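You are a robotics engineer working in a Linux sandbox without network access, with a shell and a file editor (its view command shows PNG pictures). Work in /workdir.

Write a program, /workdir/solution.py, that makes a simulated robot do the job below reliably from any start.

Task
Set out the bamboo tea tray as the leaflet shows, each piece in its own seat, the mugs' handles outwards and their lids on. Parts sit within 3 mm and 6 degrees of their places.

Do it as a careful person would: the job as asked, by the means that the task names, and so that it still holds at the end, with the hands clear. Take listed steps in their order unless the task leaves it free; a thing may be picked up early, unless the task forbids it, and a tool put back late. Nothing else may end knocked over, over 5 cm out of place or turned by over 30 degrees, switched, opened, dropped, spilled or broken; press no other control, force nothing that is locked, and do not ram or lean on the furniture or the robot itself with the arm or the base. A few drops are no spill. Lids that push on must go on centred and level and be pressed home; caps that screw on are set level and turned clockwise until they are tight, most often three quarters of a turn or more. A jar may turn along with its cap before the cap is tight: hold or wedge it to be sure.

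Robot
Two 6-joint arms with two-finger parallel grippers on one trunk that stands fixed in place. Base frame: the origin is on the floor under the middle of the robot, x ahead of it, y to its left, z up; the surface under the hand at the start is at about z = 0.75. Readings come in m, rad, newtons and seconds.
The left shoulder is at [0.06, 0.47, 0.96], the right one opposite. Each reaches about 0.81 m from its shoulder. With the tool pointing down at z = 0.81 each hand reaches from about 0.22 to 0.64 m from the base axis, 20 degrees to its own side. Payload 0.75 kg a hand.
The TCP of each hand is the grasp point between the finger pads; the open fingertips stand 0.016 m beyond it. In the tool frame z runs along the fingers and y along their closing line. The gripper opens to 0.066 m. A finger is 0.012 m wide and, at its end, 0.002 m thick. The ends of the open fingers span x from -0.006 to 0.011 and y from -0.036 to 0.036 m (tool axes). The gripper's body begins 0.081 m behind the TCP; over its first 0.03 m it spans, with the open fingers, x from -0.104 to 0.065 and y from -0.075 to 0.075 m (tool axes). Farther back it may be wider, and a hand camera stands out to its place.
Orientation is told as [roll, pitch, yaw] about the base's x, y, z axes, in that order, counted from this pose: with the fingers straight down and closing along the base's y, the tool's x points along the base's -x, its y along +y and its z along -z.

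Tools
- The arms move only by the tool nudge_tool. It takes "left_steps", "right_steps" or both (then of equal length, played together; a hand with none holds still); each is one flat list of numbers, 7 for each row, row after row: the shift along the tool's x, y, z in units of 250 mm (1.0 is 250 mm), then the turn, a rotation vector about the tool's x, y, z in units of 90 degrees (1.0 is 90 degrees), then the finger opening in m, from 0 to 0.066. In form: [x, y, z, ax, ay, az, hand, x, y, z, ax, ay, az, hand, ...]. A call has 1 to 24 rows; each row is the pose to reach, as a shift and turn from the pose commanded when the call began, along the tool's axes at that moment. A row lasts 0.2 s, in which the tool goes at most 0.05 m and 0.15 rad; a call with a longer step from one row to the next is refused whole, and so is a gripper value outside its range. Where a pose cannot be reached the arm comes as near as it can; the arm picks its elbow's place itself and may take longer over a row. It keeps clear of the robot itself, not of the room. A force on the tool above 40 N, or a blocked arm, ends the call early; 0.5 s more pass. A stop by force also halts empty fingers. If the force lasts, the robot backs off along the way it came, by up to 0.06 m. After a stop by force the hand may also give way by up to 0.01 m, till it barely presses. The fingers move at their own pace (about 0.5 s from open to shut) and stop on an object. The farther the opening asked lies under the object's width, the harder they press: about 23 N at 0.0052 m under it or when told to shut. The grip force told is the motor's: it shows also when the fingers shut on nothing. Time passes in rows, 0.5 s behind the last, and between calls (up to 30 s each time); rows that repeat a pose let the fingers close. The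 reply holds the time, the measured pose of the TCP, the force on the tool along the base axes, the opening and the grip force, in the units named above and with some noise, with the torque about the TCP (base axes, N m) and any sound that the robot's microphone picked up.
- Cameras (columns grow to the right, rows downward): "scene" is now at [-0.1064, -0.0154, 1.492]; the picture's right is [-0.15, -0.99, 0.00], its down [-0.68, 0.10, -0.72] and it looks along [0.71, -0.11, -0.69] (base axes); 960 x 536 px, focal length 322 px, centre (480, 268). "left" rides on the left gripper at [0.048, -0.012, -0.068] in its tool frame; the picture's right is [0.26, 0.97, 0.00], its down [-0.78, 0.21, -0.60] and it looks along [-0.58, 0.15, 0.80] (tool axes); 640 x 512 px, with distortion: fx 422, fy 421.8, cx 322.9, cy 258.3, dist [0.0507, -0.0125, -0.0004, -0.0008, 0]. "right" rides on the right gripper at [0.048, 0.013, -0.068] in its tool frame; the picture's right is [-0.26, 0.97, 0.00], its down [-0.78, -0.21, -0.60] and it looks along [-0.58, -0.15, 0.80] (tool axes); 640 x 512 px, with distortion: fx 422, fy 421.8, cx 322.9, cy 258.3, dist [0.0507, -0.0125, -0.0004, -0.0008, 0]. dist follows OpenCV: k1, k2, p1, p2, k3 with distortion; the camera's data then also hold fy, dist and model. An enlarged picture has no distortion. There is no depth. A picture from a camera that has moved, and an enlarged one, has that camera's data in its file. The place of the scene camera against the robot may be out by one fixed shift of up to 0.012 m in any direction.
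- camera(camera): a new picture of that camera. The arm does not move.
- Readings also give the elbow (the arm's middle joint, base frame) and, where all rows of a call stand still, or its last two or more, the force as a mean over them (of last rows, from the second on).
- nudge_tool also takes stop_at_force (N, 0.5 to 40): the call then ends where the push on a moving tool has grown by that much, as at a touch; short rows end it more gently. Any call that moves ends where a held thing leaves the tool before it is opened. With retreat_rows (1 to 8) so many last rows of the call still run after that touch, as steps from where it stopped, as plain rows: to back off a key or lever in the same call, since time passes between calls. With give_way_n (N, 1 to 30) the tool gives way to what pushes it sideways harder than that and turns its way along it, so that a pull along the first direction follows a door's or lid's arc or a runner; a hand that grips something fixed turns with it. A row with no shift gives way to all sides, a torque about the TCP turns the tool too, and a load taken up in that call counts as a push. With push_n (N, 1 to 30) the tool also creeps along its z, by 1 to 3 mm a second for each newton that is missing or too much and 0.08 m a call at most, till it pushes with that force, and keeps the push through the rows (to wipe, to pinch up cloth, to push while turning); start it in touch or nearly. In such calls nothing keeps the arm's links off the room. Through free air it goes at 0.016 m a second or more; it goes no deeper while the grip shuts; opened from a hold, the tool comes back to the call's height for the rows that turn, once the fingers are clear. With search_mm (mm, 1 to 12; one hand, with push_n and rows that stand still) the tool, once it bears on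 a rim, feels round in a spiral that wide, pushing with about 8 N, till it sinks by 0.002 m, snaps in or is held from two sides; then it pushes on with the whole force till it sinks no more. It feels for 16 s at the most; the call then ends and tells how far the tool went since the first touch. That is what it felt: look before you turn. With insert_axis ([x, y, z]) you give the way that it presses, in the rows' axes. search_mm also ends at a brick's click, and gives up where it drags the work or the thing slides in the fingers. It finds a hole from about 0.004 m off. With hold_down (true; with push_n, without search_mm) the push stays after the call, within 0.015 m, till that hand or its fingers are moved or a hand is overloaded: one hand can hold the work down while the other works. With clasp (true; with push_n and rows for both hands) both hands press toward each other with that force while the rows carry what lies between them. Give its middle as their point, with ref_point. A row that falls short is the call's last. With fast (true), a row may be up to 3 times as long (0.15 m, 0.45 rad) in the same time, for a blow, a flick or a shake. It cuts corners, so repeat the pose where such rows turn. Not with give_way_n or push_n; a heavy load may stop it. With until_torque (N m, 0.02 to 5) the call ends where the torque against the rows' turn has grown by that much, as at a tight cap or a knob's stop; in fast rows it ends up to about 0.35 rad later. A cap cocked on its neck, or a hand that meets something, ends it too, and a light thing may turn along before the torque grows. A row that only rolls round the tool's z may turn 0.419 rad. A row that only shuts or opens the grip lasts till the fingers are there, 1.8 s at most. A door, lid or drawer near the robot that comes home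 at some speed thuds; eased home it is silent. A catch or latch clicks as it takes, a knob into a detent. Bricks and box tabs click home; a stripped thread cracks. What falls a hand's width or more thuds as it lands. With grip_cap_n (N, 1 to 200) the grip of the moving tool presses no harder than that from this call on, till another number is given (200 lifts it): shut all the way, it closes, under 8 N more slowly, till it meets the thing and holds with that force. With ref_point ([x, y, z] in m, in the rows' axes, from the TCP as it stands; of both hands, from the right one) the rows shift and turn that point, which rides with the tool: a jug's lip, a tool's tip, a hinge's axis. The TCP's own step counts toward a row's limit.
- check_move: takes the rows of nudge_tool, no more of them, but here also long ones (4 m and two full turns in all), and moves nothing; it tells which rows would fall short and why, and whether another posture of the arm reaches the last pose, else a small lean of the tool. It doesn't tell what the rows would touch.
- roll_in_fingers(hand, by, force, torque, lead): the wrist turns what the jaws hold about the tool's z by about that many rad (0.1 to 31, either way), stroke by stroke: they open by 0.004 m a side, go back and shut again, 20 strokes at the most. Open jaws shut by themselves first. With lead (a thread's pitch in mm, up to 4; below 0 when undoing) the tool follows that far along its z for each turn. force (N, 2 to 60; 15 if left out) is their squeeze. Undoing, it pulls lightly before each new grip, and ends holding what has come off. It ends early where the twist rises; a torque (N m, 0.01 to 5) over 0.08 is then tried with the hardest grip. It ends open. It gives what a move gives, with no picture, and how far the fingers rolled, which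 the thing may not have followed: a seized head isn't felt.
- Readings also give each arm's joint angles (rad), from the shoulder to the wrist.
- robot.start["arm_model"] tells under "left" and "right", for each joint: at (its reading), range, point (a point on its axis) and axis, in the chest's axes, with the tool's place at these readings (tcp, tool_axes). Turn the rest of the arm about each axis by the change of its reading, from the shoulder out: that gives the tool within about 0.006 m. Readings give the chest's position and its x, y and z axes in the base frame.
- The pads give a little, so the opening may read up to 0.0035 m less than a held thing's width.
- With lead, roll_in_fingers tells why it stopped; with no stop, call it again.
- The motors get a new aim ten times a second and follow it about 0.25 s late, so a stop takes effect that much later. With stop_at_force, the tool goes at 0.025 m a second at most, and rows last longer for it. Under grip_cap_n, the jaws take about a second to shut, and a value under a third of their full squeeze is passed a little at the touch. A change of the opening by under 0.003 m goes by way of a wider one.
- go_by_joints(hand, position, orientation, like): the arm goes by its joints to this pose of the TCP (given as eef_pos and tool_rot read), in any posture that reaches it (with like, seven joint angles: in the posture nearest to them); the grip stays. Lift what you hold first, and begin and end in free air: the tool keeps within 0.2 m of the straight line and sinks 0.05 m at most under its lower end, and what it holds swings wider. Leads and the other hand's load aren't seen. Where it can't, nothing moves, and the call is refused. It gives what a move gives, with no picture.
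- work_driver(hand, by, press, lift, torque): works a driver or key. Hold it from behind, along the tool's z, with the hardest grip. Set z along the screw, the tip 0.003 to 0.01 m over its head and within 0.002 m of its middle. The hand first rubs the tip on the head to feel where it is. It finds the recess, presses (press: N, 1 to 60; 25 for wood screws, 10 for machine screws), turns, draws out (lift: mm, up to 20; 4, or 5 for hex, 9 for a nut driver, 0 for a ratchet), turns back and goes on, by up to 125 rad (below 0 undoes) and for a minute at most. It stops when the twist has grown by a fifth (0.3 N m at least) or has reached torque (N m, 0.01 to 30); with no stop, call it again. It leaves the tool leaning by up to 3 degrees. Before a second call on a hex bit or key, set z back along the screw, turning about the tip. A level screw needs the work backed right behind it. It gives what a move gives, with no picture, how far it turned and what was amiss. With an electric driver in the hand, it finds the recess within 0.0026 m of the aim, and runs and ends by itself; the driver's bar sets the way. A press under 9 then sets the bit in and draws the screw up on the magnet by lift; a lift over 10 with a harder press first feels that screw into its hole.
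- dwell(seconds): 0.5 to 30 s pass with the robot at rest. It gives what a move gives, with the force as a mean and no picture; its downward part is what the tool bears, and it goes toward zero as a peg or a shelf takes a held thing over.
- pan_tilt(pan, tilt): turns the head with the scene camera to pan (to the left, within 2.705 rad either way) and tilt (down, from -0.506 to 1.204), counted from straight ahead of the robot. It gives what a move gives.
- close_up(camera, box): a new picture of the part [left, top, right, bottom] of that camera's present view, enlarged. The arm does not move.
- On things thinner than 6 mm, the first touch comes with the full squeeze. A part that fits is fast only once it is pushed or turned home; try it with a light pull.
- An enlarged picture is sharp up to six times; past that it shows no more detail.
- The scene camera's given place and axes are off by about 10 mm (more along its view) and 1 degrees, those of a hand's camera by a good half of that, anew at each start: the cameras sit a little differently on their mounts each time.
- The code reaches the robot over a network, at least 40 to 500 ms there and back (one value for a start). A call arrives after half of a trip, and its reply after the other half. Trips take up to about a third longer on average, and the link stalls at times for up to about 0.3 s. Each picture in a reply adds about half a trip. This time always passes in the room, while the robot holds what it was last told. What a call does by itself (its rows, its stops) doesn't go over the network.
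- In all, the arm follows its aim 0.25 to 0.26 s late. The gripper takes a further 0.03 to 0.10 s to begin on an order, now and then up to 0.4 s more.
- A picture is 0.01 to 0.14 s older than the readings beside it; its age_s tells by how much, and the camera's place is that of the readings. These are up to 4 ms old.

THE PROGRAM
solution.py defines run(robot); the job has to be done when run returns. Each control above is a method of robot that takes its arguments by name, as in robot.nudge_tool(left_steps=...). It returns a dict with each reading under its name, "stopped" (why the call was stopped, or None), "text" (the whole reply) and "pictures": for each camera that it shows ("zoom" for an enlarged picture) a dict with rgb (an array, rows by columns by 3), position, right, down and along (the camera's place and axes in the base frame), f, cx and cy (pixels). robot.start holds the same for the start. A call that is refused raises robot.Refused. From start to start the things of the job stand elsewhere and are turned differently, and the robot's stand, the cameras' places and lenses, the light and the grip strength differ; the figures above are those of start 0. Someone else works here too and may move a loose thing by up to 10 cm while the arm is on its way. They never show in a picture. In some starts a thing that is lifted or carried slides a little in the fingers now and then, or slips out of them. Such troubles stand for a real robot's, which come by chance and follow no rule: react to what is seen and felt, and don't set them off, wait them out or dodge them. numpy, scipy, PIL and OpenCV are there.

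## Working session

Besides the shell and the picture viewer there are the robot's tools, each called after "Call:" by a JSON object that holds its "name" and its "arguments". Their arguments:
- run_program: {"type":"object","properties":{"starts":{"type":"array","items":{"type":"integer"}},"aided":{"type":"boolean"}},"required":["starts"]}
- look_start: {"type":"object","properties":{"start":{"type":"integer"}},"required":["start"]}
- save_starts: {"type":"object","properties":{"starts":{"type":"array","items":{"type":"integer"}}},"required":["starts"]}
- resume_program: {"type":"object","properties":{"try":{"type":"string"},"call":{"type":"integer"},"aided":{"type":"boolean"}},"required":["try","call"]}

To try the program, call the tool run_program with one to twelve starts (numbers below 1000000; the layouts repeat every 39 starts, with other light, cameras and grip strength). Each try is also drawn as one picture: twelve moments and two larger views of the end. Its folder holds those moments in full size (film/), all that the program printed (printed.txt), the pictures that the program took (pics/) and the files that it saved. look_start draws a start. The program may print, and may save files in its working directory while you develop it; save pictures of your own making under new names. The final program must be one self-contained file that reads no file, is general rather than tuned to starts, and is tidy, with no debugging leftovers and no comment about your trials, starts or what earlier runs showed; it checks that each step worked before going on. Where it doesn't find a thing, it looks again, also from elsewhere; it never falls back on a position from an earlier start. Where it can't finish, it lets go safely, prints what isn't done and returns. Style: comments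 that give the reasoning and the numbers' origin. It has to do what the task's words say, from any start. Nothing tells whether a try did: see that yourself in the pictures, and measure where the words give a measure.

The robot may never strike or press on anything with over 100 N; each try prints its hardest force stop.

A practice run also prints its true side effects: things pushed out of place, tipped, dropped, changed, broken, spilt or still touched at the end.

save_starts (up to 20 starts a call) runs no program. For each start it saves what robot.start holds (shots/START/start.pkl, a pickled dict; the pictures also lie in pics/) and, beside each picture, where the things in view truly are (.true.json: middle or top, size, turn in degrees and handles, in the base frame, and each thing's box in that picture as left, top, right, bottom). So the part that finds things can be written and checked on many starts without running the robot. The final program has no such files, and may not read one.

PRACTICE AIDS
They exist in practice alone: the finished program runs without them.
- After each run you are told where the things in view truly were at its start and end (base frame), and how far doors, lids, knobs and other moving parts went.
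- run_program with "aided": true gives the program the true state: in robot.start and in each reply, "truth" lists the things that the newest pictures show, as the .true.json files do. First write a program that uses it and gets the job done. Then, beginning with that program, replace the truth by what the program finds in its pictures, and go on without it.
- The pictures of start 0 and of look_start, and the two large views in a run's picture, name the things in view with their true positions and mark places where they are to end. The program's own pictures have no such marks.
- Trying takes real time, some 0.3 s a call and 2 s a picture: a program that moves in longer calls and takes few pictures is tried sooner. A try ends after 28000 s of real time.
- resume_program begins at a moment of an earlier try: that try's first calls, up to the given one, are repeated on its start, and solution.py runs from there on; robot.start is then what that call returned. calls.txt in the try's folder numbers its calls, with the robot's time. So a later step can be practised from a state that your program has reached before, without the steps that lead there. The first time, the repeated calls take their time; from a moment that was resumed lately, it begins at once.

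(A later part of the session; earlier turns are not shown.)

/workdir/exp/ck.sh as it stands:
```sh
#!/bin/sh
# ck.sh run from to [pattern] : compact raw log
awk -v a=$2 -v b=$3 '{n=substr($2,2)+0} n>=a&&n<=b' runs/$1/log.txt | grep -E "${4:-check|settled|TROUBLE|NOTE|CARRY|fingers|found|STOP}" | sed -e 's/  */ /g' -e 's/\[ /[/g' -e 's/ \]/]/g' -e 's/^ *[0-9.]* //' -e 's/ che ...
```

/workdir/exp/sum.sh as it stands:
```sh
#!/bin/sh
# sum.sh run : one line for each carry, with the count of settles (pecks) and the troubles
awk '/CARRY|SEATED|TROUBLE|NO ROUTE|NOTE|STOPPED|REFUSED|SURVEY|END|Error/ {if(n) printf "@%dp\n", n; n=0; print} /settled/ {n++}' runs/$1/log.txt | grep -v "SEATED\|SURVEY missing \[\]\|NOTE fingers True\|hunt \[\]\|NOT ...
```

Call:
{"name": "run_program", "arguments": {"starts": [161,85,92,116,78,41,45,47,49,51,52,54]}}

```text
start 161: the program ran to its end; ended at 3271 s after 1683 calls; force stops 0; side effects: none; picture: runs/024_start161/film.png
truly, at the start (base frame, m): bamboo tea tray middle [0.59, 0.105, 0.77], turned -90.0 degrees; infuser mug middle [0.708, 0.521, 0.801], turned 110.0 degrees; tea infuser middle [0.598, 0.567, 0.782], turned 170.0 degrees; wooden mug lid middle [0.449, 0.549, 0.77], turned -64.0 degrees; tray spoon middle [0.463, 0.391, 0.766], turned 61.0 degrees; infuser mug middle [0.696, 0.346, 0.801], turned 0.0 degrees; tea infuser middle [0.399, 0.223, 0.782], turned 47.0 degrees; wooden mug lid middle [0.411, 0.119, 0.764], turned -42.0 degrees; tray spoon middle [0.665, 0.422, 0.771], turned -90.0 degrees; tea organiser middle [0.69, -0.212, 0.778], turned -90.0 degrees; divider middle [0.535, -0.122, 0.784], turned -90.0 degrees; milk portion middle [0.535, -0.23, 0.771], turned -90.0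 degrees; divider middle [0.535, -0.172, 0.784], turned -90.0 degrees; milk portion middle [0.45, -0.341, 0.768], turned 11.0 degrees; breakfast tea carton middle [0.615, -0.212, 0.79], turned -90.0 degrees; masala tea carton middle [0.615, -0.29, 0.79], turned -90.0 degrees
truly, at the end (base frame, m): bamboo tea tray middle [0.548, 0.101, 0.77], turned -90.0 degrees; infuser mug middle [0.486, 0.212, 0.801], turned 90.0 degrees; tea infuser middle [0.486, 0.196, 0.823], turned 126.0 degrees; wooden mug lid middle [0.487, 0.004, 0.863], turned 176.0 degrees; tray spoon middle [0.497, 0.124, 0.767], turned -89.0 degrees; infuser mug middle [0.486, -0.013, 0.801], turned -90.0 degrees; tea infuser middle [0.487, 0.004, 0.823], turned -123.0 degrees; wooden mug lid middle [0.486, 0.196, 0.863], turned -14.0 degrees; tray spoon middle [0.499, 0.077, 0.767], turned -90.0 degrees; tea organiser middle [0.622, 0.097, 0.776], turned -90.0 degrees; divider middle [0.621, 0.122, 0.786], turned 90.0 degrees; milk portion middle [0.579, -0.027, 0.769], turned -10.0 degrees; divider middle [0.621, 0.072, 0.786], turned 90.0 degrees; milk portion middle [0.637, -0.027, 0.769], turned 118.0 degrees; breakfast tea carton middle [0.621, 0.147, 0.792], turned -90.0 degrees; masala tea carton middle [0.621, 0.099, 0.792], turned 89.0 degrees

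start 85: the program ran to its end; ended at 2340 s after 1160 calls; force stops 0; side effects: none; picture: runs/024_start85/film.png
truly, at the start (base frame, m): bamboo tea tray middle [0.54, 0.005, 0.77], turned -90.0 degrees; infuser mug middle [0.651, 0.457, 0.795], turned -111.0 degrees; tea infuser middle [0.534, 0.521, 0.782], turned 76.0 degrees; wooden mug lid middle [0.373, 0.413, 0.772], turned -69.0 degrees; tray spoon middle [0.455, 0.322, 0.771], turned -90.0 degrees; infuser mug middle [0.646, 0.246, 0.801], turned 0.0 degrees; tea infuser middle [0.527, 0.246, 0.79], turned -90.0 degrees; wooden mug lid middle [0.374, 0.254, 0.772], turned -52.0 degrees; tray spoon middle [0.685, 0.333, 0.76], turned -110.0 degrees; tea organiser middle [0.64, -0.312, 0.778], turned -90.0 degrees; divider middle [0.485, -0.222, 0.784], turned -90.0 degrees; milk portion middle [0.485, -0.33, 0.771], turned -90.0 degrees; divider middle [0.485, -0.272, 0.784], turned -90.0 degrees; milk portion middle [0.373, -0.469, 0.763], turned -48.0 degrees; breakfast tea carton middle [0.371, -0.061, 0.782], turned 163.0 degrees; masala tea carton middle [0.565, -0.39, 0.79], turned -90.0 degrees
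truly, at the end (base frame, m): bamboo tea tray middle [0.5, -0.002, 0.77], turned -91.0 degrees; infuser mug middle [0.438, 0.112, 0.801], turned 89.0 degrees; tea infuser middle [0.435, -0.096, 0.823], turned -112.0 degrees; wooden mug lid middle [0.435, -0.097, 0.863], turned 49.0 degrees; tray spoon middle [0.45, 0.022, 0.767], turned -91.0 degrees; infuser mug middle [0.436, -0.112, 0.801], turned -91.0 degrees; tea infuser middle [0.439, 0.095, 0.823], turned -167.0 degrees; wooden mug lid middle [0.439, 0.095, 0.863], turned -72.0 degrees; tray spoon middle [0.448, -0.026, 0.767], turned -90.0 degrees; tea organiser middle [0.574, -0.007, 0.776], turned -90.0 degrees; divider middle [0.574, -0.032, 0.786], turned -90.0 degrees; milk portion middle [0.531, -0.129, 0.769], turned 151.0 degrees; divider middle [0.575, 0.018, 0.786], turned -90.0 degrees; milk portion middle [0.589, -0.131, 0.769], turned -171.0 degrees; breakfast tea carton middle [0.576, 0.045, 0.792], turned -91.0 degrees; masala tea carton middle [0.575, -0.007, 0.792], turned 91.0 degrees

start 92: the program ran to its end; ended at 2151 s after 1231 calls; force stops 1, the hardest at 40 N; side effects: none; picture: runs/024_start92/film.png
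truly, at the start (base frame, m): bamboo tea tray middle [0.49, -0.095, 0.77], turned -90.0 degrees; infuser mug middle [0.613, 0.273, 0.801], turned 25.0 degrees; tea infuser middle [0.548, 0.147, 0.79], turned 65.0 degrees; wooden mug lid middle [0.375, 0.298, 0.772], turned -90.0 degrees; tray spoon middle [0.333, 0.199, 0.763], turned 122.0 degrees; infuser mug middle [0.705, 0.122, 0.788], turned 33.0 degrees; tea infuser middle [0.313, -0.127, 0.782], turned -115.0 degrees; wooden mug lid middle [0.502, 0.427, 0.764], turned -131.0 degrees; tray spoon middle [0.375, 0.387, 0.756], turned -76.0 degrees; tea organiser middle [0.59, -0.412, 0.778], turned -90.0 degrees; divider middle [0.435, -0.322, 0.784], turned -90.0 degrees; milk portion middle [0.435, -0.43, 0.771], turned -90.0 degrees; divider middle [0.435, -0.372, 0.784], turned -90.0 degrees; milk portion middle [0.326, -0.584, 0.763], turned -109.0 degrees; breakfast tea carton middle [0.515, -0.412, 0.79], turned -90.0 degrees; masala tea carton middle [0.515, -0.49, 0.79], turned -90.0 degrees
truly, at the end (base frame, m): bamboo tea tray middle [0.458, -0.099, 0.77], turned -91.0 degrees; infuser mug middle [0.395, -0.212, 0.801], turned -90.0 degrees; tea infuser middle [0.397, -0.003, 0.823], turned 35.0 degrees; wooden mug lid middle [0.395, -0.197, 0.863], turned 152.0 degrees; tray spoon middle [0.407, -0.075, 0.767], turned -91.0 degrees; infuser mug middle [0.397, 0.013, 0.801], turned 89.0 degrees; tea infuser middle [0.396, -0.197, 0.823], turned -120.0 degrees; wooden mug lid middle [0.397, -0.002, 0.863], turned -44.0 degrees; tray spoon middle [0.407, -0.122, 0.767], turned -90.0 degrees; tea organiser middle [0.533, -0.104, 0.776], turned 89.0 degrees; divider middle [0.534, -0.079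, 0.786], turned 89.0 degrees; milk portion middle [0.546, -0.228, 0.769], turned -61.0 degrees; divider middle [0.533, -0.129, 0.786], turned 89.0 degrees; milk portion middle [0.488, -0.228, 0.769], turned -49.0 degrees; breakfast tea carton middle [0.534, -0.053, 0.792], turned 89.0 degrees; masala tea carton middle [0.533, -0.102, 0.792], turned 89.0 degrees

start 116: the program ran to its end; ended at 1937 s after 1064 calls; force stops 0; side effects: none; picture: runs/024_start116/film.png
truly, at the start (base frame, m): bamboo tea tray middle [0.39, 0.055, 0.77], turned -90.0 degrees; infuser mug middle [0.518, 0.475, 0.801], turned 34.0 degrees; tea infuser middle [0.359, 0.523, 0.782], turned -90.0 degrees; wooden mug lid middle [0.397, 0.434, 0.772], turned 6.0 degrees; tray spoon middle [0.241, 0.446, 0.763], turned 178.0 degrees; infuser mug middle [0.496, 0.296, 0.801], turned 0.0 degrees; tea infuser middle [0.377, 0.296, 0.79], turned -90.0 degrees; wooden mug lid middle [0.275, 0.296, 0.772], turned -90.0 degrees; tray spoon middle [0.504, 0.359, 0.765], turned 85.0 degrees; tea organiser middle [0.49, -0.262, 0.778], turned -90.0 degrees; divider middle [0.335, -0.172, 0.784], turned -90.0 degrees; milk portion middle [0.335, -0.28, 0.771], turned -90.0 degrees; divider middle [0.335, -0.222, 0.784], turned -90.0 degrees; milk portion middle [0.335, -0.35, 0.771], turned -90.0 degrees; breakfast tea carton middle [0.415, -0.262, 0.79], turned -90.0 degrees; masala tea carton middle [0.415, -0.34, 0.79], turned -90.0 degrees
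truly, at the end (base frame, m): bamboo tea tray middle [0.39, 0.055, 0.77], turned -90.0 degrees; infuser mug middle [0.329, 0.167, 0.801], turned 90.0 degrees; tea infuser middle [0.328, -0.043, 0.823], turned 29.0 degrees; wooden mug lid middle [0.329, 0.151, 0.863], turned -38.0 degrees; tray spoon middle [0.34, 0.079, 0.767], turned -90.0 degrees; infuser mug middle [0.328, -0.058, 0.801], turned -90.0 degrees; tea infuser middle [0.329, 0.15, 0.823], turned -105.0 degrees; wooden mug lid middle [0.327, -0.043, 0.863], turned 90.0 degrees; tray spoon middle [0.341, 0.031, 0.767], turned -90.0 degrees; tea organiser middle [0.466, 0.051, 0.776], turned 90.0 degrees; divider middle [0.466, 0.026, 0.786], turned 90.0 degrees; milk portion middle [0.422, -0.073, 0.769], turned -74.0 degrees; divider middle [0.466, 0.076, 0.786], turned 90.0 degrees; milk portion middle [0.481, -0.073, 0.769], turned 165.0 degrees; breakfast tea carton middle [0.467, 0.102, 0.792], turned 90.0 degrees; masala tea carton middle [0.466, 0.051, 0.792], turned 91.0 degrees

start 78: the program ran to its end; ended at 3502 s after 1984 calls; force stops 0; side effects: tt tea1 broken; tt lid1 is still touched; picture: runs/024_start78/film.png
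truly, at the start (base frame, m): bamboo tea tray middle [0.54, 0.005, 0.77], turned -90.0 degrees; infuser mug middle [0.643, 0.481, 0.794], turned 110.0 degrees; tea infuser middle [0.523, 0.533, 0.782], turned 150.0 degrees; wooden mug lid middle [0.358, 0.243, 0.77], turned 158.0 degrees; tray spoon middle [0.437, 0.302, 0.764], turned 9.0 degrees; infuser mug middle [0.646, 0.246, 0.801], turned 0.0 degrees; tea infuser middle [0.407, 0.452, 0.787], turned 39.0 degrees; wooden mug lid middle [0.371, -0.012, 0.764], turned -171.0 degrees; tray spoon middle [0.615, 0.322, 0.771], turned -90.0 degrees; tea organiser middle [0.64, -0.312, 0.778], turned -90.0 degrees; divider middle [0.485, -0.222, 0.784], turned -90.0 degrees; milk portion middle [0.485, -0.33, 0.771], turned -90.0 degrees; divider middle [0.485, -0.272, 0.784], turned -90.0 degrees; milk portion middle [0.485, -0.4, 0.771], turned -90.0 degrees; breakfast tea carton middle [0.701, -0.148, 0.782], turned 21.0 degrees; masala tea carton middle [0.398, -0.473, 0.763], turned -136.0 degrees
truly, at the end (base frame, m): bamboo tea tray middle [0.502, 0.01, 0.77], turned -90.0 degrees; infuser mug middle [0.441, 0.122, 0.801], turned 90.0 degrees; tea infuser middle [0.441, 0.106, 0.823], turned 102.0 degrees; wooden mug lid middle [0.358, 0.243, 0.77], turned 158.0 degrees; tray spoon middle [0.452, -0.015, 0.767], turned -91.0 degrees; infuser mug middle [0.44, -0.101, 0.801], turned -90.0 degrees; tea infuser middle [0.44, -0.086, 0.823], turned -96.0 degrees; wooden mug lid middle [0.351, -0.012, 0.79], turned -171.0 degrees; tray spoon middle [0.615, 0.322, 0.771], turned -90.0 degrees; tea organiser middle [0.576, 0.005, 0.776], turned -90.0 degrees; divider middle [0.576, 0.03, 0.786], turned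 -90.0 degrees; milk portion middle [0.533, -0.118, 0.769], turned 148.0 degrees; divider middle [0.576, -0.02, 0.786], turned -90.0 degrees; milk portion middle [0.592, -0.118, 0.769], turned 0.0 degrees; breakfast tea carton middle [0.577, 0.056, 0.792], turned 91.0 degrees; masala tea carton middle [0.428, 0.036, 0.779], turned -2.0 degrees
SystemExit: time limit

start 41: the program ran to its end; ended at 1935 s after 1111 calls; force stops 0; side effects: none; picture: runs/024_start41/film.png
truly, at the start (base frame, m): bamboo tea tray middle [0.44, -0.045, 0.77], turned -90.0 degrees; infuser mug middle [0.553, 0.428, 0.793], turned -165.0 degrees; tea infuser middle [0.436, 0.192, 0.79], turned 170.0 degrees; wooden mug lid middle [0.274, 0.374, 0.772], turned 15.0 degrees; tray spoon middle [0.355, 0.272, 0.771], turned -90.0 degrees; infuser mug middle [0.548, 0.192, 0.801], turned 90.0 degrees; tea infuser middle [0.42, 0.434, 0.782], turned -5.0 degrees; wooden mug lid middle [0.325, 0.196, 0.772], turned -90.0 degrees; tray spoon middle [0.548, 0.339, 0.764], turned 98.0 degrees; tea organiser middle [0.54, -0.362, 0.778], turned -90.0 degrees; divider middle [0.385, -0.272, 0.784], turned -90.0 degrees; milk portion middle [0.238, -0.105, 0.763], turned 80.0 degrees; divider middle [0.385, -0.322, 0.784], turned -90.0 degrees; milk portion middle [0.294, -0.54, 0.763], turned -146.0 degrees; breakfast tea carton middle [0.465, -0.362, 0.79], turned -90.0 degrees; masala tea carton middle [0.465, -0.44, 0.79], turned -90.0 degrees
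truly, at the end (base frame, m): bamboo tea tray middle [0.44, -0.045, 0.77], turned -90.0 degrees; infuser mug middle [0.378, -0.158, 0.801], turned -90.0 degrees; tea infuser middle [0.378, 0.051, 0.823], turned 146.0 degrees; wooden mug lid middle [0.377, -0.142, 0.863], turned 149.0 degrees; tray spoon middle [0.39, -0.021, 0.767], turned -90.0 degrees; infuser mug middle [0.378, 0.067, 0.801], turned 90.0 degrees; tea infuser middle [0.375, -0.143, 0.823], turned 105.0 degrees; wooden mug lid middle [0.378, 0.051, 0.863], turned -104.0 degrees; tray spoon middle [0.39, -0.069, 0.767], turned -90.0 degrees; tea organiser middle [0.515, -0.049, 0.776], turned 90.0 degrees; divider middle [0.514, -0.073, 0.786], turned 89.0 degrees; milk portion middle [0.472, -0.173, 0.769], turned 109.0 degrees; divider middle [0.515, -0.023, 0.786], turned 89.0 degrees; milk portion middle [0.53, -0.173, 0.769], turned -11.0 degrees; breakfast tea carton middle [0.515, 0.001, 0.792], turned 90.0 degrees; masala tea carton middle [0.515, -0.048, 0.792], turned 89.0 degrees

start 45: the program ran to its end; ended at 2002 s after 1199 calls; force stops 0; side effects: none; picture: runs/024_start45/film.png
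truly, at the start (base frame, m): bamboo tea tray middle [0.49, 0.105, 0.77], turned -90.0 degrees; infuser mug middle [0.549, 0.452, 0.801], turned -97.0 degrees; tea infuser middle [0.556, 0.584, 0.782], turned -179.0 degrees; wooden mug lid middle [0.322, 0.502, 0.772], turned -128.0 degrees; tray spoon middle [0.465, 0.539, 0.761], turned -172.0 degrees; infuser mug middle [0.596, 0.346, 0.801], turned 0.0 degrees; tea infuser middle [0.477, 0.346, 0.79], turned -90.0 degrees; wooden mug lid middle [0.316, 0.16, 0.764], turned -7.0 degrees; tray spoon middle [0.681, 0.362, 0.756], turned -175.0 degrees; tea organiser middle [0.59, -0.212, 0.778], turned -90.0 degrees; divider middle [0.435, -0.122, 0.784], turned -90.0 degrees; milk portion middle [0.325, -0.395, 0.763], turned -94.0 degrees; divider middle [0.435, -0.172, 0.784], turned -90.0 degrees; milk portion middle [0.435, -0.3, 0.771], turned -90.0 degrees; breakfast tea carton middle [0.515, -0.212, 0.79], turned -90.0 degrees; masala tea carton middle [0.515, -0.29, 0.79], turned -90.0 degrees
truly, at the end (base frame, m): bamboo tea tray middle [0.454, 0.108, 0.77], turned -90.0 degrees; infuser mug middle [0.391, 0.22, 0.801], turned 90.0 degrees; tea infuser middle [0.392, 0.013, 0.823], turned -118.0 degrees; wooden mug lid middle [0.392, 0.013, 0.863], turned 54.0 degrees; tray spoon middle [0.405, 0.132, 0.767], turned -90.0 degrees; infuser mug middle [0.391, -0.004, 0.801], turned -90.0 degrees; tea infuser middle [0.393, 0.204, 0.823], turned -120.0 degrees; wooden mug lid middle [0.392, 0.204, 0.863], turned -50.0 degrees; tray spoon middle [0.404, 0.084, 0.767], turned -90.0 degrees; tea organiser middle [0.528, 0.103, 0.776], turned -90.0 degrees; divider middle [0.529, 0.077, 0.786], turned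 90.0 degrees; milk portion middle [0.543, -0.02, 0.769], turned 131.0 degrees; divider middle [0.528, 0.127, 0.786], turned -90.0 degrees; milk portion middle [0.485, -0.02, 0.769], turned 78.0 degrees; breakfast tea carton middle [0.528, 0.152, 0.792], turned 90.0 degrees; masala tea carton middle [0.529, 0.101, 0.792], turned 90.0 degrees

start 47: the program ran to its end; ended at 2001 s after 967 calls; force stops 0; side effects: none; picture: runs/024_start47/film.png
truly, at the start (base frame, m): bamboo tea tray middle [0.44, -0.045, 0.77], turned -90.0 degrees; infuser mug middle [0.59, 0.471, 0.793], turned 151.0 degrees; tea infuser middle [0.427, 0.348, 0.79], turned -90.0 degrees; wooden mug lid middle [0.388, 0.471, 0.764], turned -76.0 degrees; tray spoon middle [0.247, 0.309, 0.756], turned 172.0 degrees; infuser mug middle [0.599, 0.223, 0.801], turned -2.0 degrees; tea infuser middle [0.427, 0.196, 0.79], turned -90.0 degrees; wooden mug lid middle [0.34, 0.272, 0.772], turned 136.0 degrees; tray spoon middle [0.578, 0.34, 0.762], turned 81.0 degrees; tea organiser middle [0.54, -0.362, 0.778], turned -90.0 degrees; divider middle [0.385, -0.272, 0.784], turned -90.0 degrees; milk portion middle [0.267, -0.091, 0.763], turned -12.0 degrees; divider middle [0.385, -0.322, 0.784], turned -90.0 degrees; milk portion middle [0.385, -0.45, 0.771], turned -90.0 degrees; breakfast tea carton middle [0.622, -0.137, 0.782], turned 77.0 degrees; masala tea carton middle [0.274, -0.521, 0.782], turned -148.0 degrees
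truly, at the end (base frame, m): bamboo tea tray middle [0.44, -0.045, 0.77], turned -90.0 degrees; infuser mug middle [0.377, 0.067, 0.801], turned 90.0 degrees; tea infuser middle [0.378, -0.141, 0.823], turned 62.0 degrees; wooden mug lid middle [0.378, -0.141, 0.863], turned 58.0 degrees; tray spoon middle [0.39, -0.021, 0.767], turned -90.0 degrees; infuser mug middle [0.379, -0.157, 0.801], turned -90.0 degrees; tea infuser middle [0.377, 0.052, 0.823], turned -119.0 degrees; wooden mug lid middle [0.378, 0.05, 0.863], turned 107.0 degrees; tray spoon middle [0.39, -0.071, 0.767], turned -90.0 degrees; tea organiser middle [0.515, -0.05, 0.776], turned 90.0 degrees; divider middle [0.515, -0.024, 0.786], turned 89.0 degrees; milk portion middle [0.472, -0.173, 0.769], turned -25.0 degrees; divider middle [0.514, -0.075, 0.786], turned 89.0 degrees; milk portion middle [0.53, -0.173, 0.769], turned -46.0 degrees; breakfast tea carton middle [0.515, 0.001, 0.792], turned 90.0 degrees; masala tea carton middle [0.515, -0.049, 0.792], turned 90.0 degrees

start 49: the program ran to its end; ended at 1877 s after 1067 calls; force stops 0; side effects: none; picture: runs/024_start49/film.png
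truly, at the start (base frame, m): bamboo tea tray middle [0.44, 0.105, 0.77], turned -90.0 degrees; infuser mug middle [0.546, 0.498, 0.801], turned 0.0 degrees; tea infuser middle [0.429, 0.535, 0.79], turned -105.0 degrees; wooden mug lid middle [0.325, 0.498, 0.772], turned -90.0 degrees; tray spoon middle [0.311, 0.326, 0.763], turned -79.0 degrees; infuser mug middle [0.62, 0.332, 0.799], turned -172.0 degrees; tea infuser middle [0.472, 0.331, 0.79], turned 87.0 degrees; wooden mug lid middle [0.553, 0.603, 0.764], turned -72.0 degrees; tray spoon middle [0.262, 0.5, 0.761], turned -4.0 degrees; tea organiser middle [0.54, -0.212, 0.778], turned -90.0 degrees; divider middle [0.385, -0.122, 0.784], turned -90.0 degrees; milk portion middle [0.259, 0.025, 0.763], turned -137.0 degrees; divider middle [0.385, -0.172, 0.784], turned -90.0 degrees; milk portion middle [0.303, -0.376, 0.763], turned 167.0 degrees; breakfast tea carton middle [0.465, -0.212, 0.79], turned -90.0 degrees; masala tea carton middle [0.465, -0.29, 0.79], turned -90.0 degrees
truly, at the end (base frame, m): bamboo tea tray middle [0.44, 0.105, 0.77], turned -90.0 degrees; infuser mug middle [0.378, -0.007, 0.801], turned -90.0 degrees; tea infuser middle [0.378, 0.008, 0.823], turned -61.0 degrees; wooden mug lid middle [0.379, 0.009, 0.863], turned 105.0 degrees; tray spoon middle [0.39, 0.081, 0.767], turned -90.0 degrees; infuser mug middle [0.379, 0.217, 0.801], turned 90.0 degrees; tea infuser middle [0.379, 0.2, 0.823], turned 59.0 degrees; wooden mug lid middle [0.379, 0.199, 0.863], turned 94.0 degrees; tray spoon middle [0.391, 0.128, 0.767], turned -90.0 degrees; tea organiser middle [0.515, 0.101, 0.776], turned 90.0 degrees; divider middle [0.515, 0.076, 0.786], turned -89.0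 degrees; milk portion middle [0.472, -0.022, 0.769], turned 60.0 degrees; divider middle [0.515, 0.126, 0.786], turned -89.0 degrees; milk portion middle [0.53, -0.023, 0.769], turned 3.0 degrees; breakfast tea carton middle [0.514, 0.151, 0.792], turned 91.0 degrees; masala tea carton middle [0.513, 0.1, 0.792], turned 91.0 degrees

start 51: the program ran to its end; ended at 1819 s after 1052 calls; force stops 0; side effects: none; picture: runs/024_start51/film.png
truly, at the start (base frame, m): bamboo tea tray middle [0.44, 0.155, 0.77], turned -90.0 degrees; infuser mug middle [0.494, 0.507, 0.801], turned -25.0 degrees; tea infuser middle [0.297, 0.58, 0.79], turned 117.0 degrees; wooden mug lid middle [0.514, 0.683, 0.764], turned -151.0 degrees; tray spoon middle [0.355, 0.472, 0.771], turned -90.0 degrees; infuser mug middle [0.599, 0.385, 0.801], turned 1.0 degrees; tea infuser middle [0.427, 0.396, 0.79], turned -90.0 degrees; wooden mug lid middle [0.325, 0.396, 0.772], turned -90.0 degrees; tray spoon middle [0.25, 0.303, 0.756], turned 13.0 degrees; tea organiser middle [0.54, -0.162, 0.778], turned -90.0 degrees; divider middle [0.385, -0.072, 0.784], turned -90.0 degrees; milk portion middle [0.385, -0.18, 0.771], turned -90.0 degrees; divider middle [0.385, -0.122, 0.784], turned -90.0 degrees; milk portion middle [0.258, -0.336, 0.763], turned 81.0 degrees; breakfast tea carton middle [0.26, -0.009, 0.782], turned 59.0 degrees; masala tea carton middle [0.465, -0.24, 0.79], turned -90.0 degrees
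truly, at the end (base frame, m): bamboo tea tray middle [0.44, 0.155, 0.77], turned -90.0 degrees; infuser mug middle [0.379, 0.042, 0.801], turned -90.0 degrees; tea infuser middle [0.378, 0.25, 0.823], turned 67.0 degrees; wooden mug lid middle [0.378, 0.25, 0.863], turned 160.0 degrees; tray spoon middle [0.391, 0.178, 0.767], turned -90.0 degrees; infuser mug middle [0.378, 0.267, 0.801], turned 90.0 degrees; tea infuser middle [0.379, 0.059, 0.823], turned -118.0 degrees; wooden mug lid middle [0.378, 0.058, 0.863], turned -120.0 degrees; tray spoon middle [0.391, 0.13, 0.767], turned -90.0 degrees; tea organiser middle [0.516, 0.15, 0.776], turned -90.0 degrees; divider middle [0.516, 0.175, 0.786], turned -90.0 degrees; milk portion middle [0.471, 0.027, 0.769], turned -46.0 degrees; divider middle [0.516, 0.126, 0.786], turned -90.0 degrees; milk portion middle [0.53, 0.028, 0.769], turned -40.0 degrees; breakfast tea carton middle [0.516, 0.2, 0.792], turned 90.0 degrees; masala tea carton middle [0.515, 0.151, 0.792], turned 90.0 degrees

start 52: the program ran to its end; ended at 1963 s after 1227 calls; force stops 9, the hardest at 40 N; side effects: none; picture: runs/024_start52/film.png
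truly, at the start (base frame, m): bamboo tea tray middle [0.49, -0.095, 0.77], turned -90.0 degrees; infuser mug middle [0.579, 0.334, 0.801], turned 165.0 degrees; tea infuser middle [0.356, 0.381, 0.782], turned -159.0 degrees; wooden mug lid middle [0.311, 0.091, 0.769], turned 174.0 degrees; tray spoon middle [0.313, -0.041, 0.756], turned -17.0 degrees; infuser mug middle [0.693, 0.146, 0.793], turned 99.0 degrees; tea infuser middle [0.483, 0.145, 0.79], turned -90.0 degrees; wooden mug lid middle [0.34, 0.185, 0.772], turned 88.0 degrees; tray spoon middle [0.57, 0.222, 0.771], turned -90.0 degrees; tea organiser middle [0.59, -0.412, 0.778], turned -90.0 degrees; divider middle [0.435, -0.322, 0.784], turned -90.0 degrees; milk portion middle [0.294, -0.594, 0.763], turned -83.0 degrees; divider middle [0.435, -0.372, 0.784], turned -90.0 degrees; milk portion middle [0.435, -0.5, 0.771], turned -90.0 degrees; breakfast tea carton middle [0.515, -0.412, 0.79], turned -90.0 degrees; masala tea carton middle [0.515, -0.49, 0.79], turned -90.0 degrees
truly, at the end (base frame, m): bamboo tea tray middle [0.452, -0.1, 0.77], turned -91.0 degrees; infuser mug middle [0.389, -0.213, 0.801], turned -91.0 degrees; tea infuser middle [0.388, -0.197, 0.823], turned -46.0 degrees; wooden mug lid middle [0.389, -0.197, 0.863], turned 75.0 degrees; tray spoon middle [0.402, -0.074, 0.767], turned -90.0 degrees; infuser mug middle [0.391, 0.012, 0.801], turned 89.0 degrees; tea infuser middle [0.391, -0.004, 0.823], turned -14.0 degrees; wooden mug lid middle [0.391, -0.005, 0.863], turned -150.0 degrees; tray spoon middle [0.401, -0.125, 0.767], turned -90.0 degrees; tea organiser middle [0.527, -0.106, 0.776], turned 89.0 degrees; divider middle [0.527, -0.08, 0.786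], turned 89.0 degrees; milk portion middle [0.483, -0.228, 0.769], turned -21.0 degrees; divider middle [0.526, -0.131, 0.786], turned 89.0 degrees; milk portion middle [0.54, -0.229, 0.769], turned -74.0 degrees; breakfast tea carton middle [0.528, -0.056, 0.792], turned 89.0 degrees; masala tea carton middle [0.526, -0.106, 0.792], turned 89.0 degrees

start 54: the program ran to its end; ended at 1733 s after 976 calls; force stops 0; side effects: none; picture: runs/024_start54/film.png
truly, at the start (base frame, m): bamboo tea tray middle [0.44, -0.045, 0.77], turned -90.0 degrees; infuser mug middle [0.58, 0.378, 0.801], turned 164.0 degrees; tea infuser middle [0.411, 0.378, 0.79], turned 8.0 degrees; wooden mug lid middle [0.259, 0.354, 0.771], turned -141.0 degrees; tray spoon middle [0.355, 0.272, 0.771], turned -90.0 degrees; infuser mug middle [0.643, 0.189, 0.793], turned -78.0 degrees; tea infuser middle [0.427, 0.196, 0.79], turned -90.0 degrees; wooden mug lid middle [0.271, -0.019, 0.764], turned -100.0 degrees; tray spoon middle [0.533, 0.24, 0.768], turned -30.0 degrees; tea organiser middle [0.54, -0.362, 0.778], turned -90.0 degrees; divider middle [0.385, -0.272, 0.784], turned -90.0 degrees; milk portion middle [0.385, -0.38, 0.771], turned -90.0 degrees; divider middle [0.385, -0.322, 0.784], turned -90.0 degrees; milk portion middle [0.295, -0.492, 0.767], turned 48.0 degrees; breakfast tea carton middle [0.465, -0.362, 0.79], turned -90.0 degrees; masala tea carton middle [0.269, -0.182, 0.782], turned 143.0 degrees
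truly, at the end (base frame, m): bamboo tea tray middle [0.44, -0.045, 0.77], turned -90.0 degrees; infuser mug middle [0.378, 0.067, 0.801], turned 90.0 degrees; tea infuser middle [0.378, -0.142, 0.823], turned 126.0 degrees; wooden mug lid middle [0.377, -0.142, 0.863], turned -11.0 degrees; tray spoon middle [0.391, -0.068, 0.767], turned -90.0 degrees; infuser mug middle [0.378, -0.158, 0.801], turned -90.0 degrees; tea infuser middle [0.378, 0.051, 0.823], turned -106.0 degrees; wooden mug lid middle [0.378, 0.051, 0.863], turned -177.0 degrees; tray spoon middle [0.39, -0.02, 0.767], turned -91.0 degrees; tea organiser middle [0.515, -0.049, 0.776], turned 90.0 degrees; divider middle [0.515, -0.023, 0.786], turned 90.0 degrees; milk portion middle [0.472, -0.173, 0.769], turned -75.0 degrees; divider middle [0.515, -0.074, 0.786], turned 89.0 degrees; milk portion middle [0.53, -0.173, 0.769], turned 128.0 degrees; breakfast tea carton middle [0.515, 0.001, 0.792], turned 89.0 degrees; masala tea carton middle [0.514, -0.048, 0.792], turned 89.0 degrees
```

```bash
cd /workdir && ls runs | grep 024 && for r in runs/024_start*; do echo "== $r"; tail -n 4 $r/printed.txt | cut -c1-220; grep votes $r/log.txt | tail -n 1 | cut -c1-400; done
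```

```text
024_start116
024_start161
024_start41
024_start45
024_start47
024_start49
024_start51
024_start52
024_start54
024_start78
024_start85
024_start92
== runs/024_start116
1935.2 c1064 NOTE votes org+7 cof+3 cof+2 sug+4 sug+2 div+4 div+3 mil+6 mil+5 red+6 yel+6 gre+5 spo+5 spo+5 mug+6 mug+3 inf+0 inf+0 lid+6 lid+4
== runs/024_start161
3267.9 c1683 NOTE votes org+7 cof+4 cof+2 sug+3 sug+2 div+1 div+4 mil+6 mil+6 red+5 yel+7 gre+6 spo+5 spo+6 mug+4 mug+4 inf+0 inf+0 lid+5 lid+3
== runs/024_start41
1932.8 c1111 NOTE votes org+7 cof+5 cof+1 sug+4 sug+2 div+2 div+4 mil+5 mil+7 red+5 yel+5 gre+7 spo+5 spo+7 mug+7 mug+3 inf+0 inf+0 lid+7 lid+2
== runs/024_start45
2000.2 c1199 NOTE votes org+7 cof+2 cof+2 sug+3 sug+2 div+3 div+1 mil+5 mil+5 red+6 yel+6 gre+6 spo+5 spo+5 mug+5 mug+4 inf+0 inf+0 lid+5 lid+3
== runs/024_start47
1998.2 c967 NOTE votes org+7 cof+5 cof+6 sug+6 sug+5 div+3 div+3 mil+5 mil+5 red+7 yel+7 gre+6 spo+6 spo+6 mug+4 mug+5 inf+0 inf+0 lid+3 lid+4
== runs/024_start49
1875.2 c1067 NOTE votes org+7 cof+3 cof+3 sug+4 sug+3 div+1 div+0 mil+5 mil+5 red+5 yel+6 gre+6 spo+6 spo+7 mug+4 mug+4 inf+0 inf+0 lid+3 lid+3
== runs/024_start51
1816.9 c1052 NOTE votes org+7 cof+2 cof+3 sug+2 sug+4 div+1 div+2 mil+6 mil+4 red+5 yel+5 gre+6 spo+6 spo+6 mug+5 mug+4 inf+0 inf+0 lid+5 lid+3
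== runs/024_start52
1961.7 c1227 NOTE votes org+7 cof+5 cof+4 sug+6 sug+6 div+5 div+3 mil+4 mil+5 red+7 yel+7 gre+6 spo+7 spo+7 mug+5 mug+5 inf+0 inf+0 lid+3 lid+5
== runs/024_start54
1731.1 c976 NOTE votes org+7 cof+4 cof+4 sug+5 sug+4 div+2 div+4 mil+5 mil+6 red+5 yel+7 gre+6 spo+6 spo+6 mug+5 mug+4 inf+0 inf+0 lid+4 lid+4
== runs/024_start78
SystemExit: time limit
== runs/024_start85
2336.9 c1160 NOTE votes org+7 cof+5 cof+5 sug+6 sug+5 div+3 div+1 mil+4 mil+6 red+7 yel+7 gre+7 spo+6 spo+5 mug+5 mug+5 inf+0 inf+0 lid+3 lid+5
== runs/024_start92
2149.1 c1231 NOTE votes org+7 cof+7 cof+7 sug+7 sug+6 div+0 div+2 mil+4 mil+5 red+6 yel+6 gre+4 spo+7 spo+7 mug+4 mug+4 inf+0 inf+0 lid+4 lid+3
```

```bash
cd /workdir && W=170 sh exp/sum.sh 024_start78 | grep -v "@[1-4]p$" | grep -v refind_held | head -n 220
```

```text
c12 SURVEY missing ['divider']
c49 SURVEY missing ['divider'] (..1)
c81 tray asked -40 slid -38 [-37 4 0]
c368 divider [486 -221 783] R6 w4 20>40 HAND L0 w4 30>50 @7p
c507 plan NO ROUTE ['divider']
c544 divider [486 -271 784] R2 w4 40>40 @5p
c707 red carton [702 -147 782] R7 w27 40>40 relay [444 38 765]
c836 plan NO ROUTE ['yellow carton']
c851 ends yellow carton 0.05 
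c853 ends yellow carton 0.02 
c855 ends yellow carton -0.00 
c855 yellow carton [399 -473 763] tilt 90 R7 w43 40>40 HAND L0 w43 30>59 seat drop 22
c870 rethink in pass_over 
c870 new leg R6 w42 40>40 HAND L0 w43 33>59 seat drop 22
c892 rethink in pass_over 
c892 new leg R6 w42 39>40 HAND L0 w43 32>60 seat drop 22
c895 rethink in pass_over 
c895 new leg R6 w35 40>40 HAND L0 w43 31>60 seat drop 22
c917 rethink in pass_over 
c917 new leg R7 w35 41>40 HAND L0 w43 32>60 seat drop 22
c940 rethink in pass_over 
c940 new leg R7 w34 40>40 HAND L0 w43 32>60 seat drop 15
c965 rethink in pass_over 
c965 TROUBLE in run the yellow carton cannot be set down as it is held
c966 hop R[390 -11 922]
c972 yellow carton [395 1 907] tilt 92 R9 w34 40>40 HAND L0 w43 32>60 seat drop 22
c995 rethink in pass_over 
c995 new leg R9 w34 40>40 HAND L0 w43 32>60 seat drop 22
c1017 rethink in pass_over 
c1017 new leg R10 w34 40>40 HAND L0 w43 32>60 seat drop 22
c1039 rethink in pass_over 
c1039 new leg R10 w34 40>42 relay [429 5 779]
c1047 yellow carton [429 37 779] tilt 90 L2 w43 20>70 seat drop 22
c1061 TROUBLE in pick the Lhand missed the yellow carton
c1070 yellow carton [425 35 777] tilt 90 L2 w43 30>60 seat drop 22
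c1074 rethink in pick 
c1074 plan NO ROUTE ['yellow carton']
c1074 clearing None.8
c1074 uncovering None
c1081 upended yellow carton
c1084 ends yellow carton -0.01 
c1086 yellow carton [420 57 812] tilt 15 L5 w43 63>50 seat drop 15
c1090 rethink in pick 
c1090 yellow carton [415 50 807] tilt 15 L6 w43 64>50 seat drop 22
c1097 rethink in pick 
c1097 yellow carton [410 42 802] tilt 24 L7 w43 73>50 seat drop 15
c1102 TROUBLE in pick the yellow carton is not where it was (..1)
c1110 clearing green carton.6
c1110 green carton [578 -43 792] R3 w27 50>50 relay [686 -140 750]
c1120 TROUBLE in pick the Rhand was held up (..1)
c1129 clearing green carton.8
c1129 green carton [578 -43 792] R3 w27 50>50 relay [610 -213 758]
c1162 green carton [612 -212 790] R1 w43 40>40 seat drop 15 @1p (..1)
c1214 clearing green carton.6
c1214 green carton [577 -43 792] R2 w27 50>50 relay [590 -228 758]
c1250 green carton [591 -226 790] tilt 1 R1 w27 50>50 @1p (..1)
c1293 clearing green carton.6
c1293 green carton [577 -44 792] R3 w27 50>50 relay [568 -227 758]
c1329 green carton [567 -226 789] R1 w27 50>50 @1p (..1)
c1379 clearing green carton.8
c1379 green carton [578 -45 792] R3 w27 50>50 relay [583 -245 758]
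c1461 spoon [438 303 763] tilt 1 L5 w6 31>30 relay [415 -95 765]
c1520 spoon [451 -14 769] tilt 2 R2 w5 8>10
c1526 rethink in pick 
c1526 plan NO ROUTE ['spoon']
c1542 plan NO ROUTE ['spoon']
c1542 clearing yellow carton.5
c1542 yellow carton [425 36 771] tilt 90 R2 w27 50>40 relay [559 -240 758]
c1554 TROUBLE in pick the Rhand was held up (..1)
c1562 clearing yellow carton.6
c1562 yellow carton [431 36 771] tilt 90 R2 w27 41>50 relay [552 -218 758]
c1566 rethink in pick  (..1)
c1574 clearing yellow carton.9
c1574 yellow carton [419 35 790] tilt 94 R3 w27 46>50 relay [575 -216 758]
c1578 rethink in pick  (..1)
c1586 clearing yellow carton.9
c1586 yellow carton [416 31 794] tilt 81 R2 w27 26>60 relay [576 -219 758]
c1590 TROUBLE in pick the yellow carton is not where it was (..1)
c1598 clearing yellow carton.6
c1598 yellow carton [411 43 802] tilt 25 L0 w27 25>0 relay [461 230 758]
c1602 rethink in pick  (..1)
c1610 clearing yellow carton.4
c1610 yellow carton [425 37 778] tilt 94 R3 w43 45>50 relay [553 -219 758]
c1614 rethink in pick 
c1621 upended yellow carton (..1)
c1622 clearing yellow carton.6
c1622 yellow carton [427 37 775] tilt 89 L2 w43 39>50 relay [455 227 758]
c1626 rethink in pick  (..1)
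c1634 clearing yellow carton.6
c1634 yellow carton [410 45 802] tilt 24 L1 w27 24>0 relay [435 224 758]
c1641 rethink in pick  (..1)
c1649 clearing yellow carton.5
c1649 yellow carton [417 36 792] tilt 95 R3 w27 57>40 relay [575 -277 758]
c1653 rethink in pick  (..1)
c1661 clearing yellow carton.4
c1661 yellow carton [417 36 792] tilt 95 R3 w27 38>60 relay [589 -231 758]
c1665 rethink in pick  (..1)
c1673 clearing yellow carton.7
c1673 yellow carton [411 26 801] tilt 23 L1 w43 23>0 relay [469 224 758]
c1678 rethink in pick  (..1)
c1687 clearing yellow carton.4
c1687 yellow carton [425 36 784] tilt 93 R4 w27 30>70 relay [581 -297 758]
c1691 rethink in pick  (..1)
c1699 clearing yellow carton.5
c1699 yellow carton [428 36 788] tilt 93 L5 w27 33>80 relay [445 239 758]
c1703 rethink in pick  (..1)
c1711 clearing yellow carton.5
c1711 yellow carton [428 36 780] tilt 92 R5 w27 55>40 relay [574 -299 758]
c1718 rethink in pick  (..1)
c1726 clearing yellow carton.5
c1726 yellow carton [427 36 776] tilt 90 R4 w27 40>50 relay [688 -100 750]
c1730 rethink in pick 
c1738 mug [647 246 801] L1 w5 30>30
c1742 TROUBLE in pick the mug is not where it was
c1972 lid [352 -11 765] R0 w16 0>0
c1985 set_down lid
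c1986 END
```

```bash
cd /workdir && sh exp/ck.sh 024_start78 836 1075 | cut -c1-230 | head -n 260
```

```text
c836 T 0.85 s[-0.2 -0.7 0.1 0.6 0.7 0.6] 
c848 found lid 0.73 [355.1 -11.9 761.7] tilt 1 
c849 NOTE hunt []
c851 NOTE ends yellow carton 0.05 
c853 NOTE ends yellow carton 0.02 
c855 NOTE ends yellow carton -0.00 
c855 CARRY yellow carton [399.6 -473. 763.5] tilt 90 seat [0. 0. 4.] right cost 7.4 w43 pad[-1.4 0. 33.2] lean 40>40 HAND left cost 0.0 w43 pad[-1.6 0
c861 T 0.98 
c863 fingers r asked 0.0 read 40.9
c870 T 0.63 h[1.1 3.2 0.1 0.1 1.8 -4.6] 
c870 NOTE rethink in pass_over 
c870 NOTE new leg right cost 6.4 w42 pad[2.9 1.6 30.7] lean 40>40 HAND left cost 0.0 w43 pad[-1.6 0. 49.1] lean 33>59 seat drop 22
c873 T 0.68 h[-0.5 -1.3 0.7 1.8 -1.8 -1.9] 
c880 T 0.71 
c883 T 0.79 
c887 fingers l asked 0.0 read 34.0
c888 fingers l asked 57.0 read 57.2
c892 NOTE rethink in pass_over 
c892 NOTE new leg right cost 6.6 w42 pad[7.5 -0.4 32.7] lean 39>40 HAND left cost 0.0 w43 pad[-1.6 0. 49.1] lean 32>60 seat drop 22
c895 T 0.76 h[1.1 -1.2 1.5 -2.6 -2.6 0.3] 
c895 NOTE rethink in pass_over 
c895 NOTE new leg right cost 6.6 w35 pad[5.2 -3.1 30.8] lean 40>40 HAND left cost 0.0 w43 pad[-1.6 0. 49.1] lean 31>60 seat drop 22
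c898 T 0.75 h[0. 0.5 -0.3 0.5 -0.8 -0.8] 
c905 T 0.75 
c908 T 0.68 
c912 fingers l asked 0.0 read 33.3
c913 fingers l asked 57.0 read 57.0
c917 NOTE rethink in pass_over 
c917 NOTE new leg right cost 7.6 w35 pad[6.4 -3.9 30.7] lean 41>40 HAND left cost 0.0 w43 pad[-1.6 0. 56.1] lean 32>60 seat drop 22
c920 T 0.77 h[0.1 -0. 0.1 0. -0.6 -0.] 
c927 T 0.76 
c930 T 0.63 
c935 fingers l asked 0.0 read 32.8
c936 fingers l asked 57.0 read 57.5
c940 NOTE rethink in pass_over 
c940 NOTE new leg right cost 7.9 w34 pad[6.2 -4.5 30.3] lean 40>40 HAND left cost 0.0 w43 pad[-1.6 0. 56.1] lean 32>60 seat drop 15
c943 T 0.73 h[1. -0.3 0.8 0.5 -0. 0.1] 
c950 T 0.76 
c953 T 0.63 
c960 fingers l asked 0.0 read 32.2
c961 fingers l asked 57.0 read 57.4
c965 NOTE rethink in pass_over 
c965 TROUBLE in run the yellow carton cannot be set down as it is held
c966 NOTE hop right [390.7 -11.3 922.9]
c969 T 0.75 h[1.2 -0.1 1. 0.3 -0.1 0.2] 
c972 found lid 0.77 [354.2 -12.3 763.2] tilt 1 
c972 CARRY yellow carton [395.1 1.5 907.5] tilt 92 seat [0. 0. 4.] right cost 9.1 w34 pad[6.5 -4.8 30.6] lean 40>40 HAND left cost 0.0 w43 pad[-1.6 0.
c975 T 0.74 h[-0.1 0.1 -0. -0. -0. 0.1] 
c982 T 0.70 
c985 T 0.57 
c990 fingers l asked 0.0 read 32.6
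c991 fingers l asked 57.0 read 57.5
c995 NOTE rethink in pass_over 
c995 NOTE new leg right cost 9.4 w34 pad[6.5 -4.8 30.7] lean 40>40 HAND left cost 0.0 w43 pad[-1.6 0. 49.1] lean 32>60 seat drop 22
c998 T 0.78 h[0.6 -0.3 0.4 0.1 0.1 -0.1] 
c1005 T 0.72 
c1008 T 0.62 
c1012 fingers l asked 0.0 read 32.5
c1013 fingers l asked 57.0 read 57.5
c1017 NOTE rethink in pass_over 
c1017 NOTE new leg right cost 10.3 w34 pad[6.4 -4.7 30.6] lean 40>40 HAND left cost 0.0 w43 pad[-1.6 0. 56.1] lean 32>60 seat drop 22
c1020 T 0.74 h[0.1 -0.1 0. 0. 0. 0.1] 
c1027 T 0.76 
c1030 T 0.57 
c1034 fingers l asked 0.0 read 32.6
c1035 fingers l asked 57.0 read 57.5
c1039 NOTE rethink in pass_over 
c1039 NOTE new leg right cost 10.6 w34 pad[6.4 -4.7 30.5] lean 40>42 relay [429.6 5. 779.4]
c1042 T 0.66 h[0.9 0.1 0.8 0.4 0.2 -0.2] 
c1044 fingers r asked 43.5 read 43.9
c1047 T 0.67 
c1047 CARRY yellow carton [429.5 37. 779.2] tilt 90 seat [0. 0. 4.] left cost 2.8 w43 pad[-1.7 0. 49.4] lean 20>70 seat drop 22 cpu 137
c1056 T 0.52 
c1061 fingers l asked 0.0 read 32.8
c1061 TROUBLE in pick the left hand missed the yellow carton
c1062 fingers l asked 42.8 read 42.7
c1070 CARRY yellow carton [425.3 35.2 777.5] tilt 90 seat [0. 0. 4.] left cost 2.9 w43 pad[-1.6 0. 49.1] lean 30>60 seat drop 22 cpu 139
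c1074 found yellow carton 0.74 [433.1 10.7 762.4] tilt 85 
c1074 NOTE rethink in pick 
c1074 NOTE clearing None cpu 1.8
c1074 NOTE uncovering None
```

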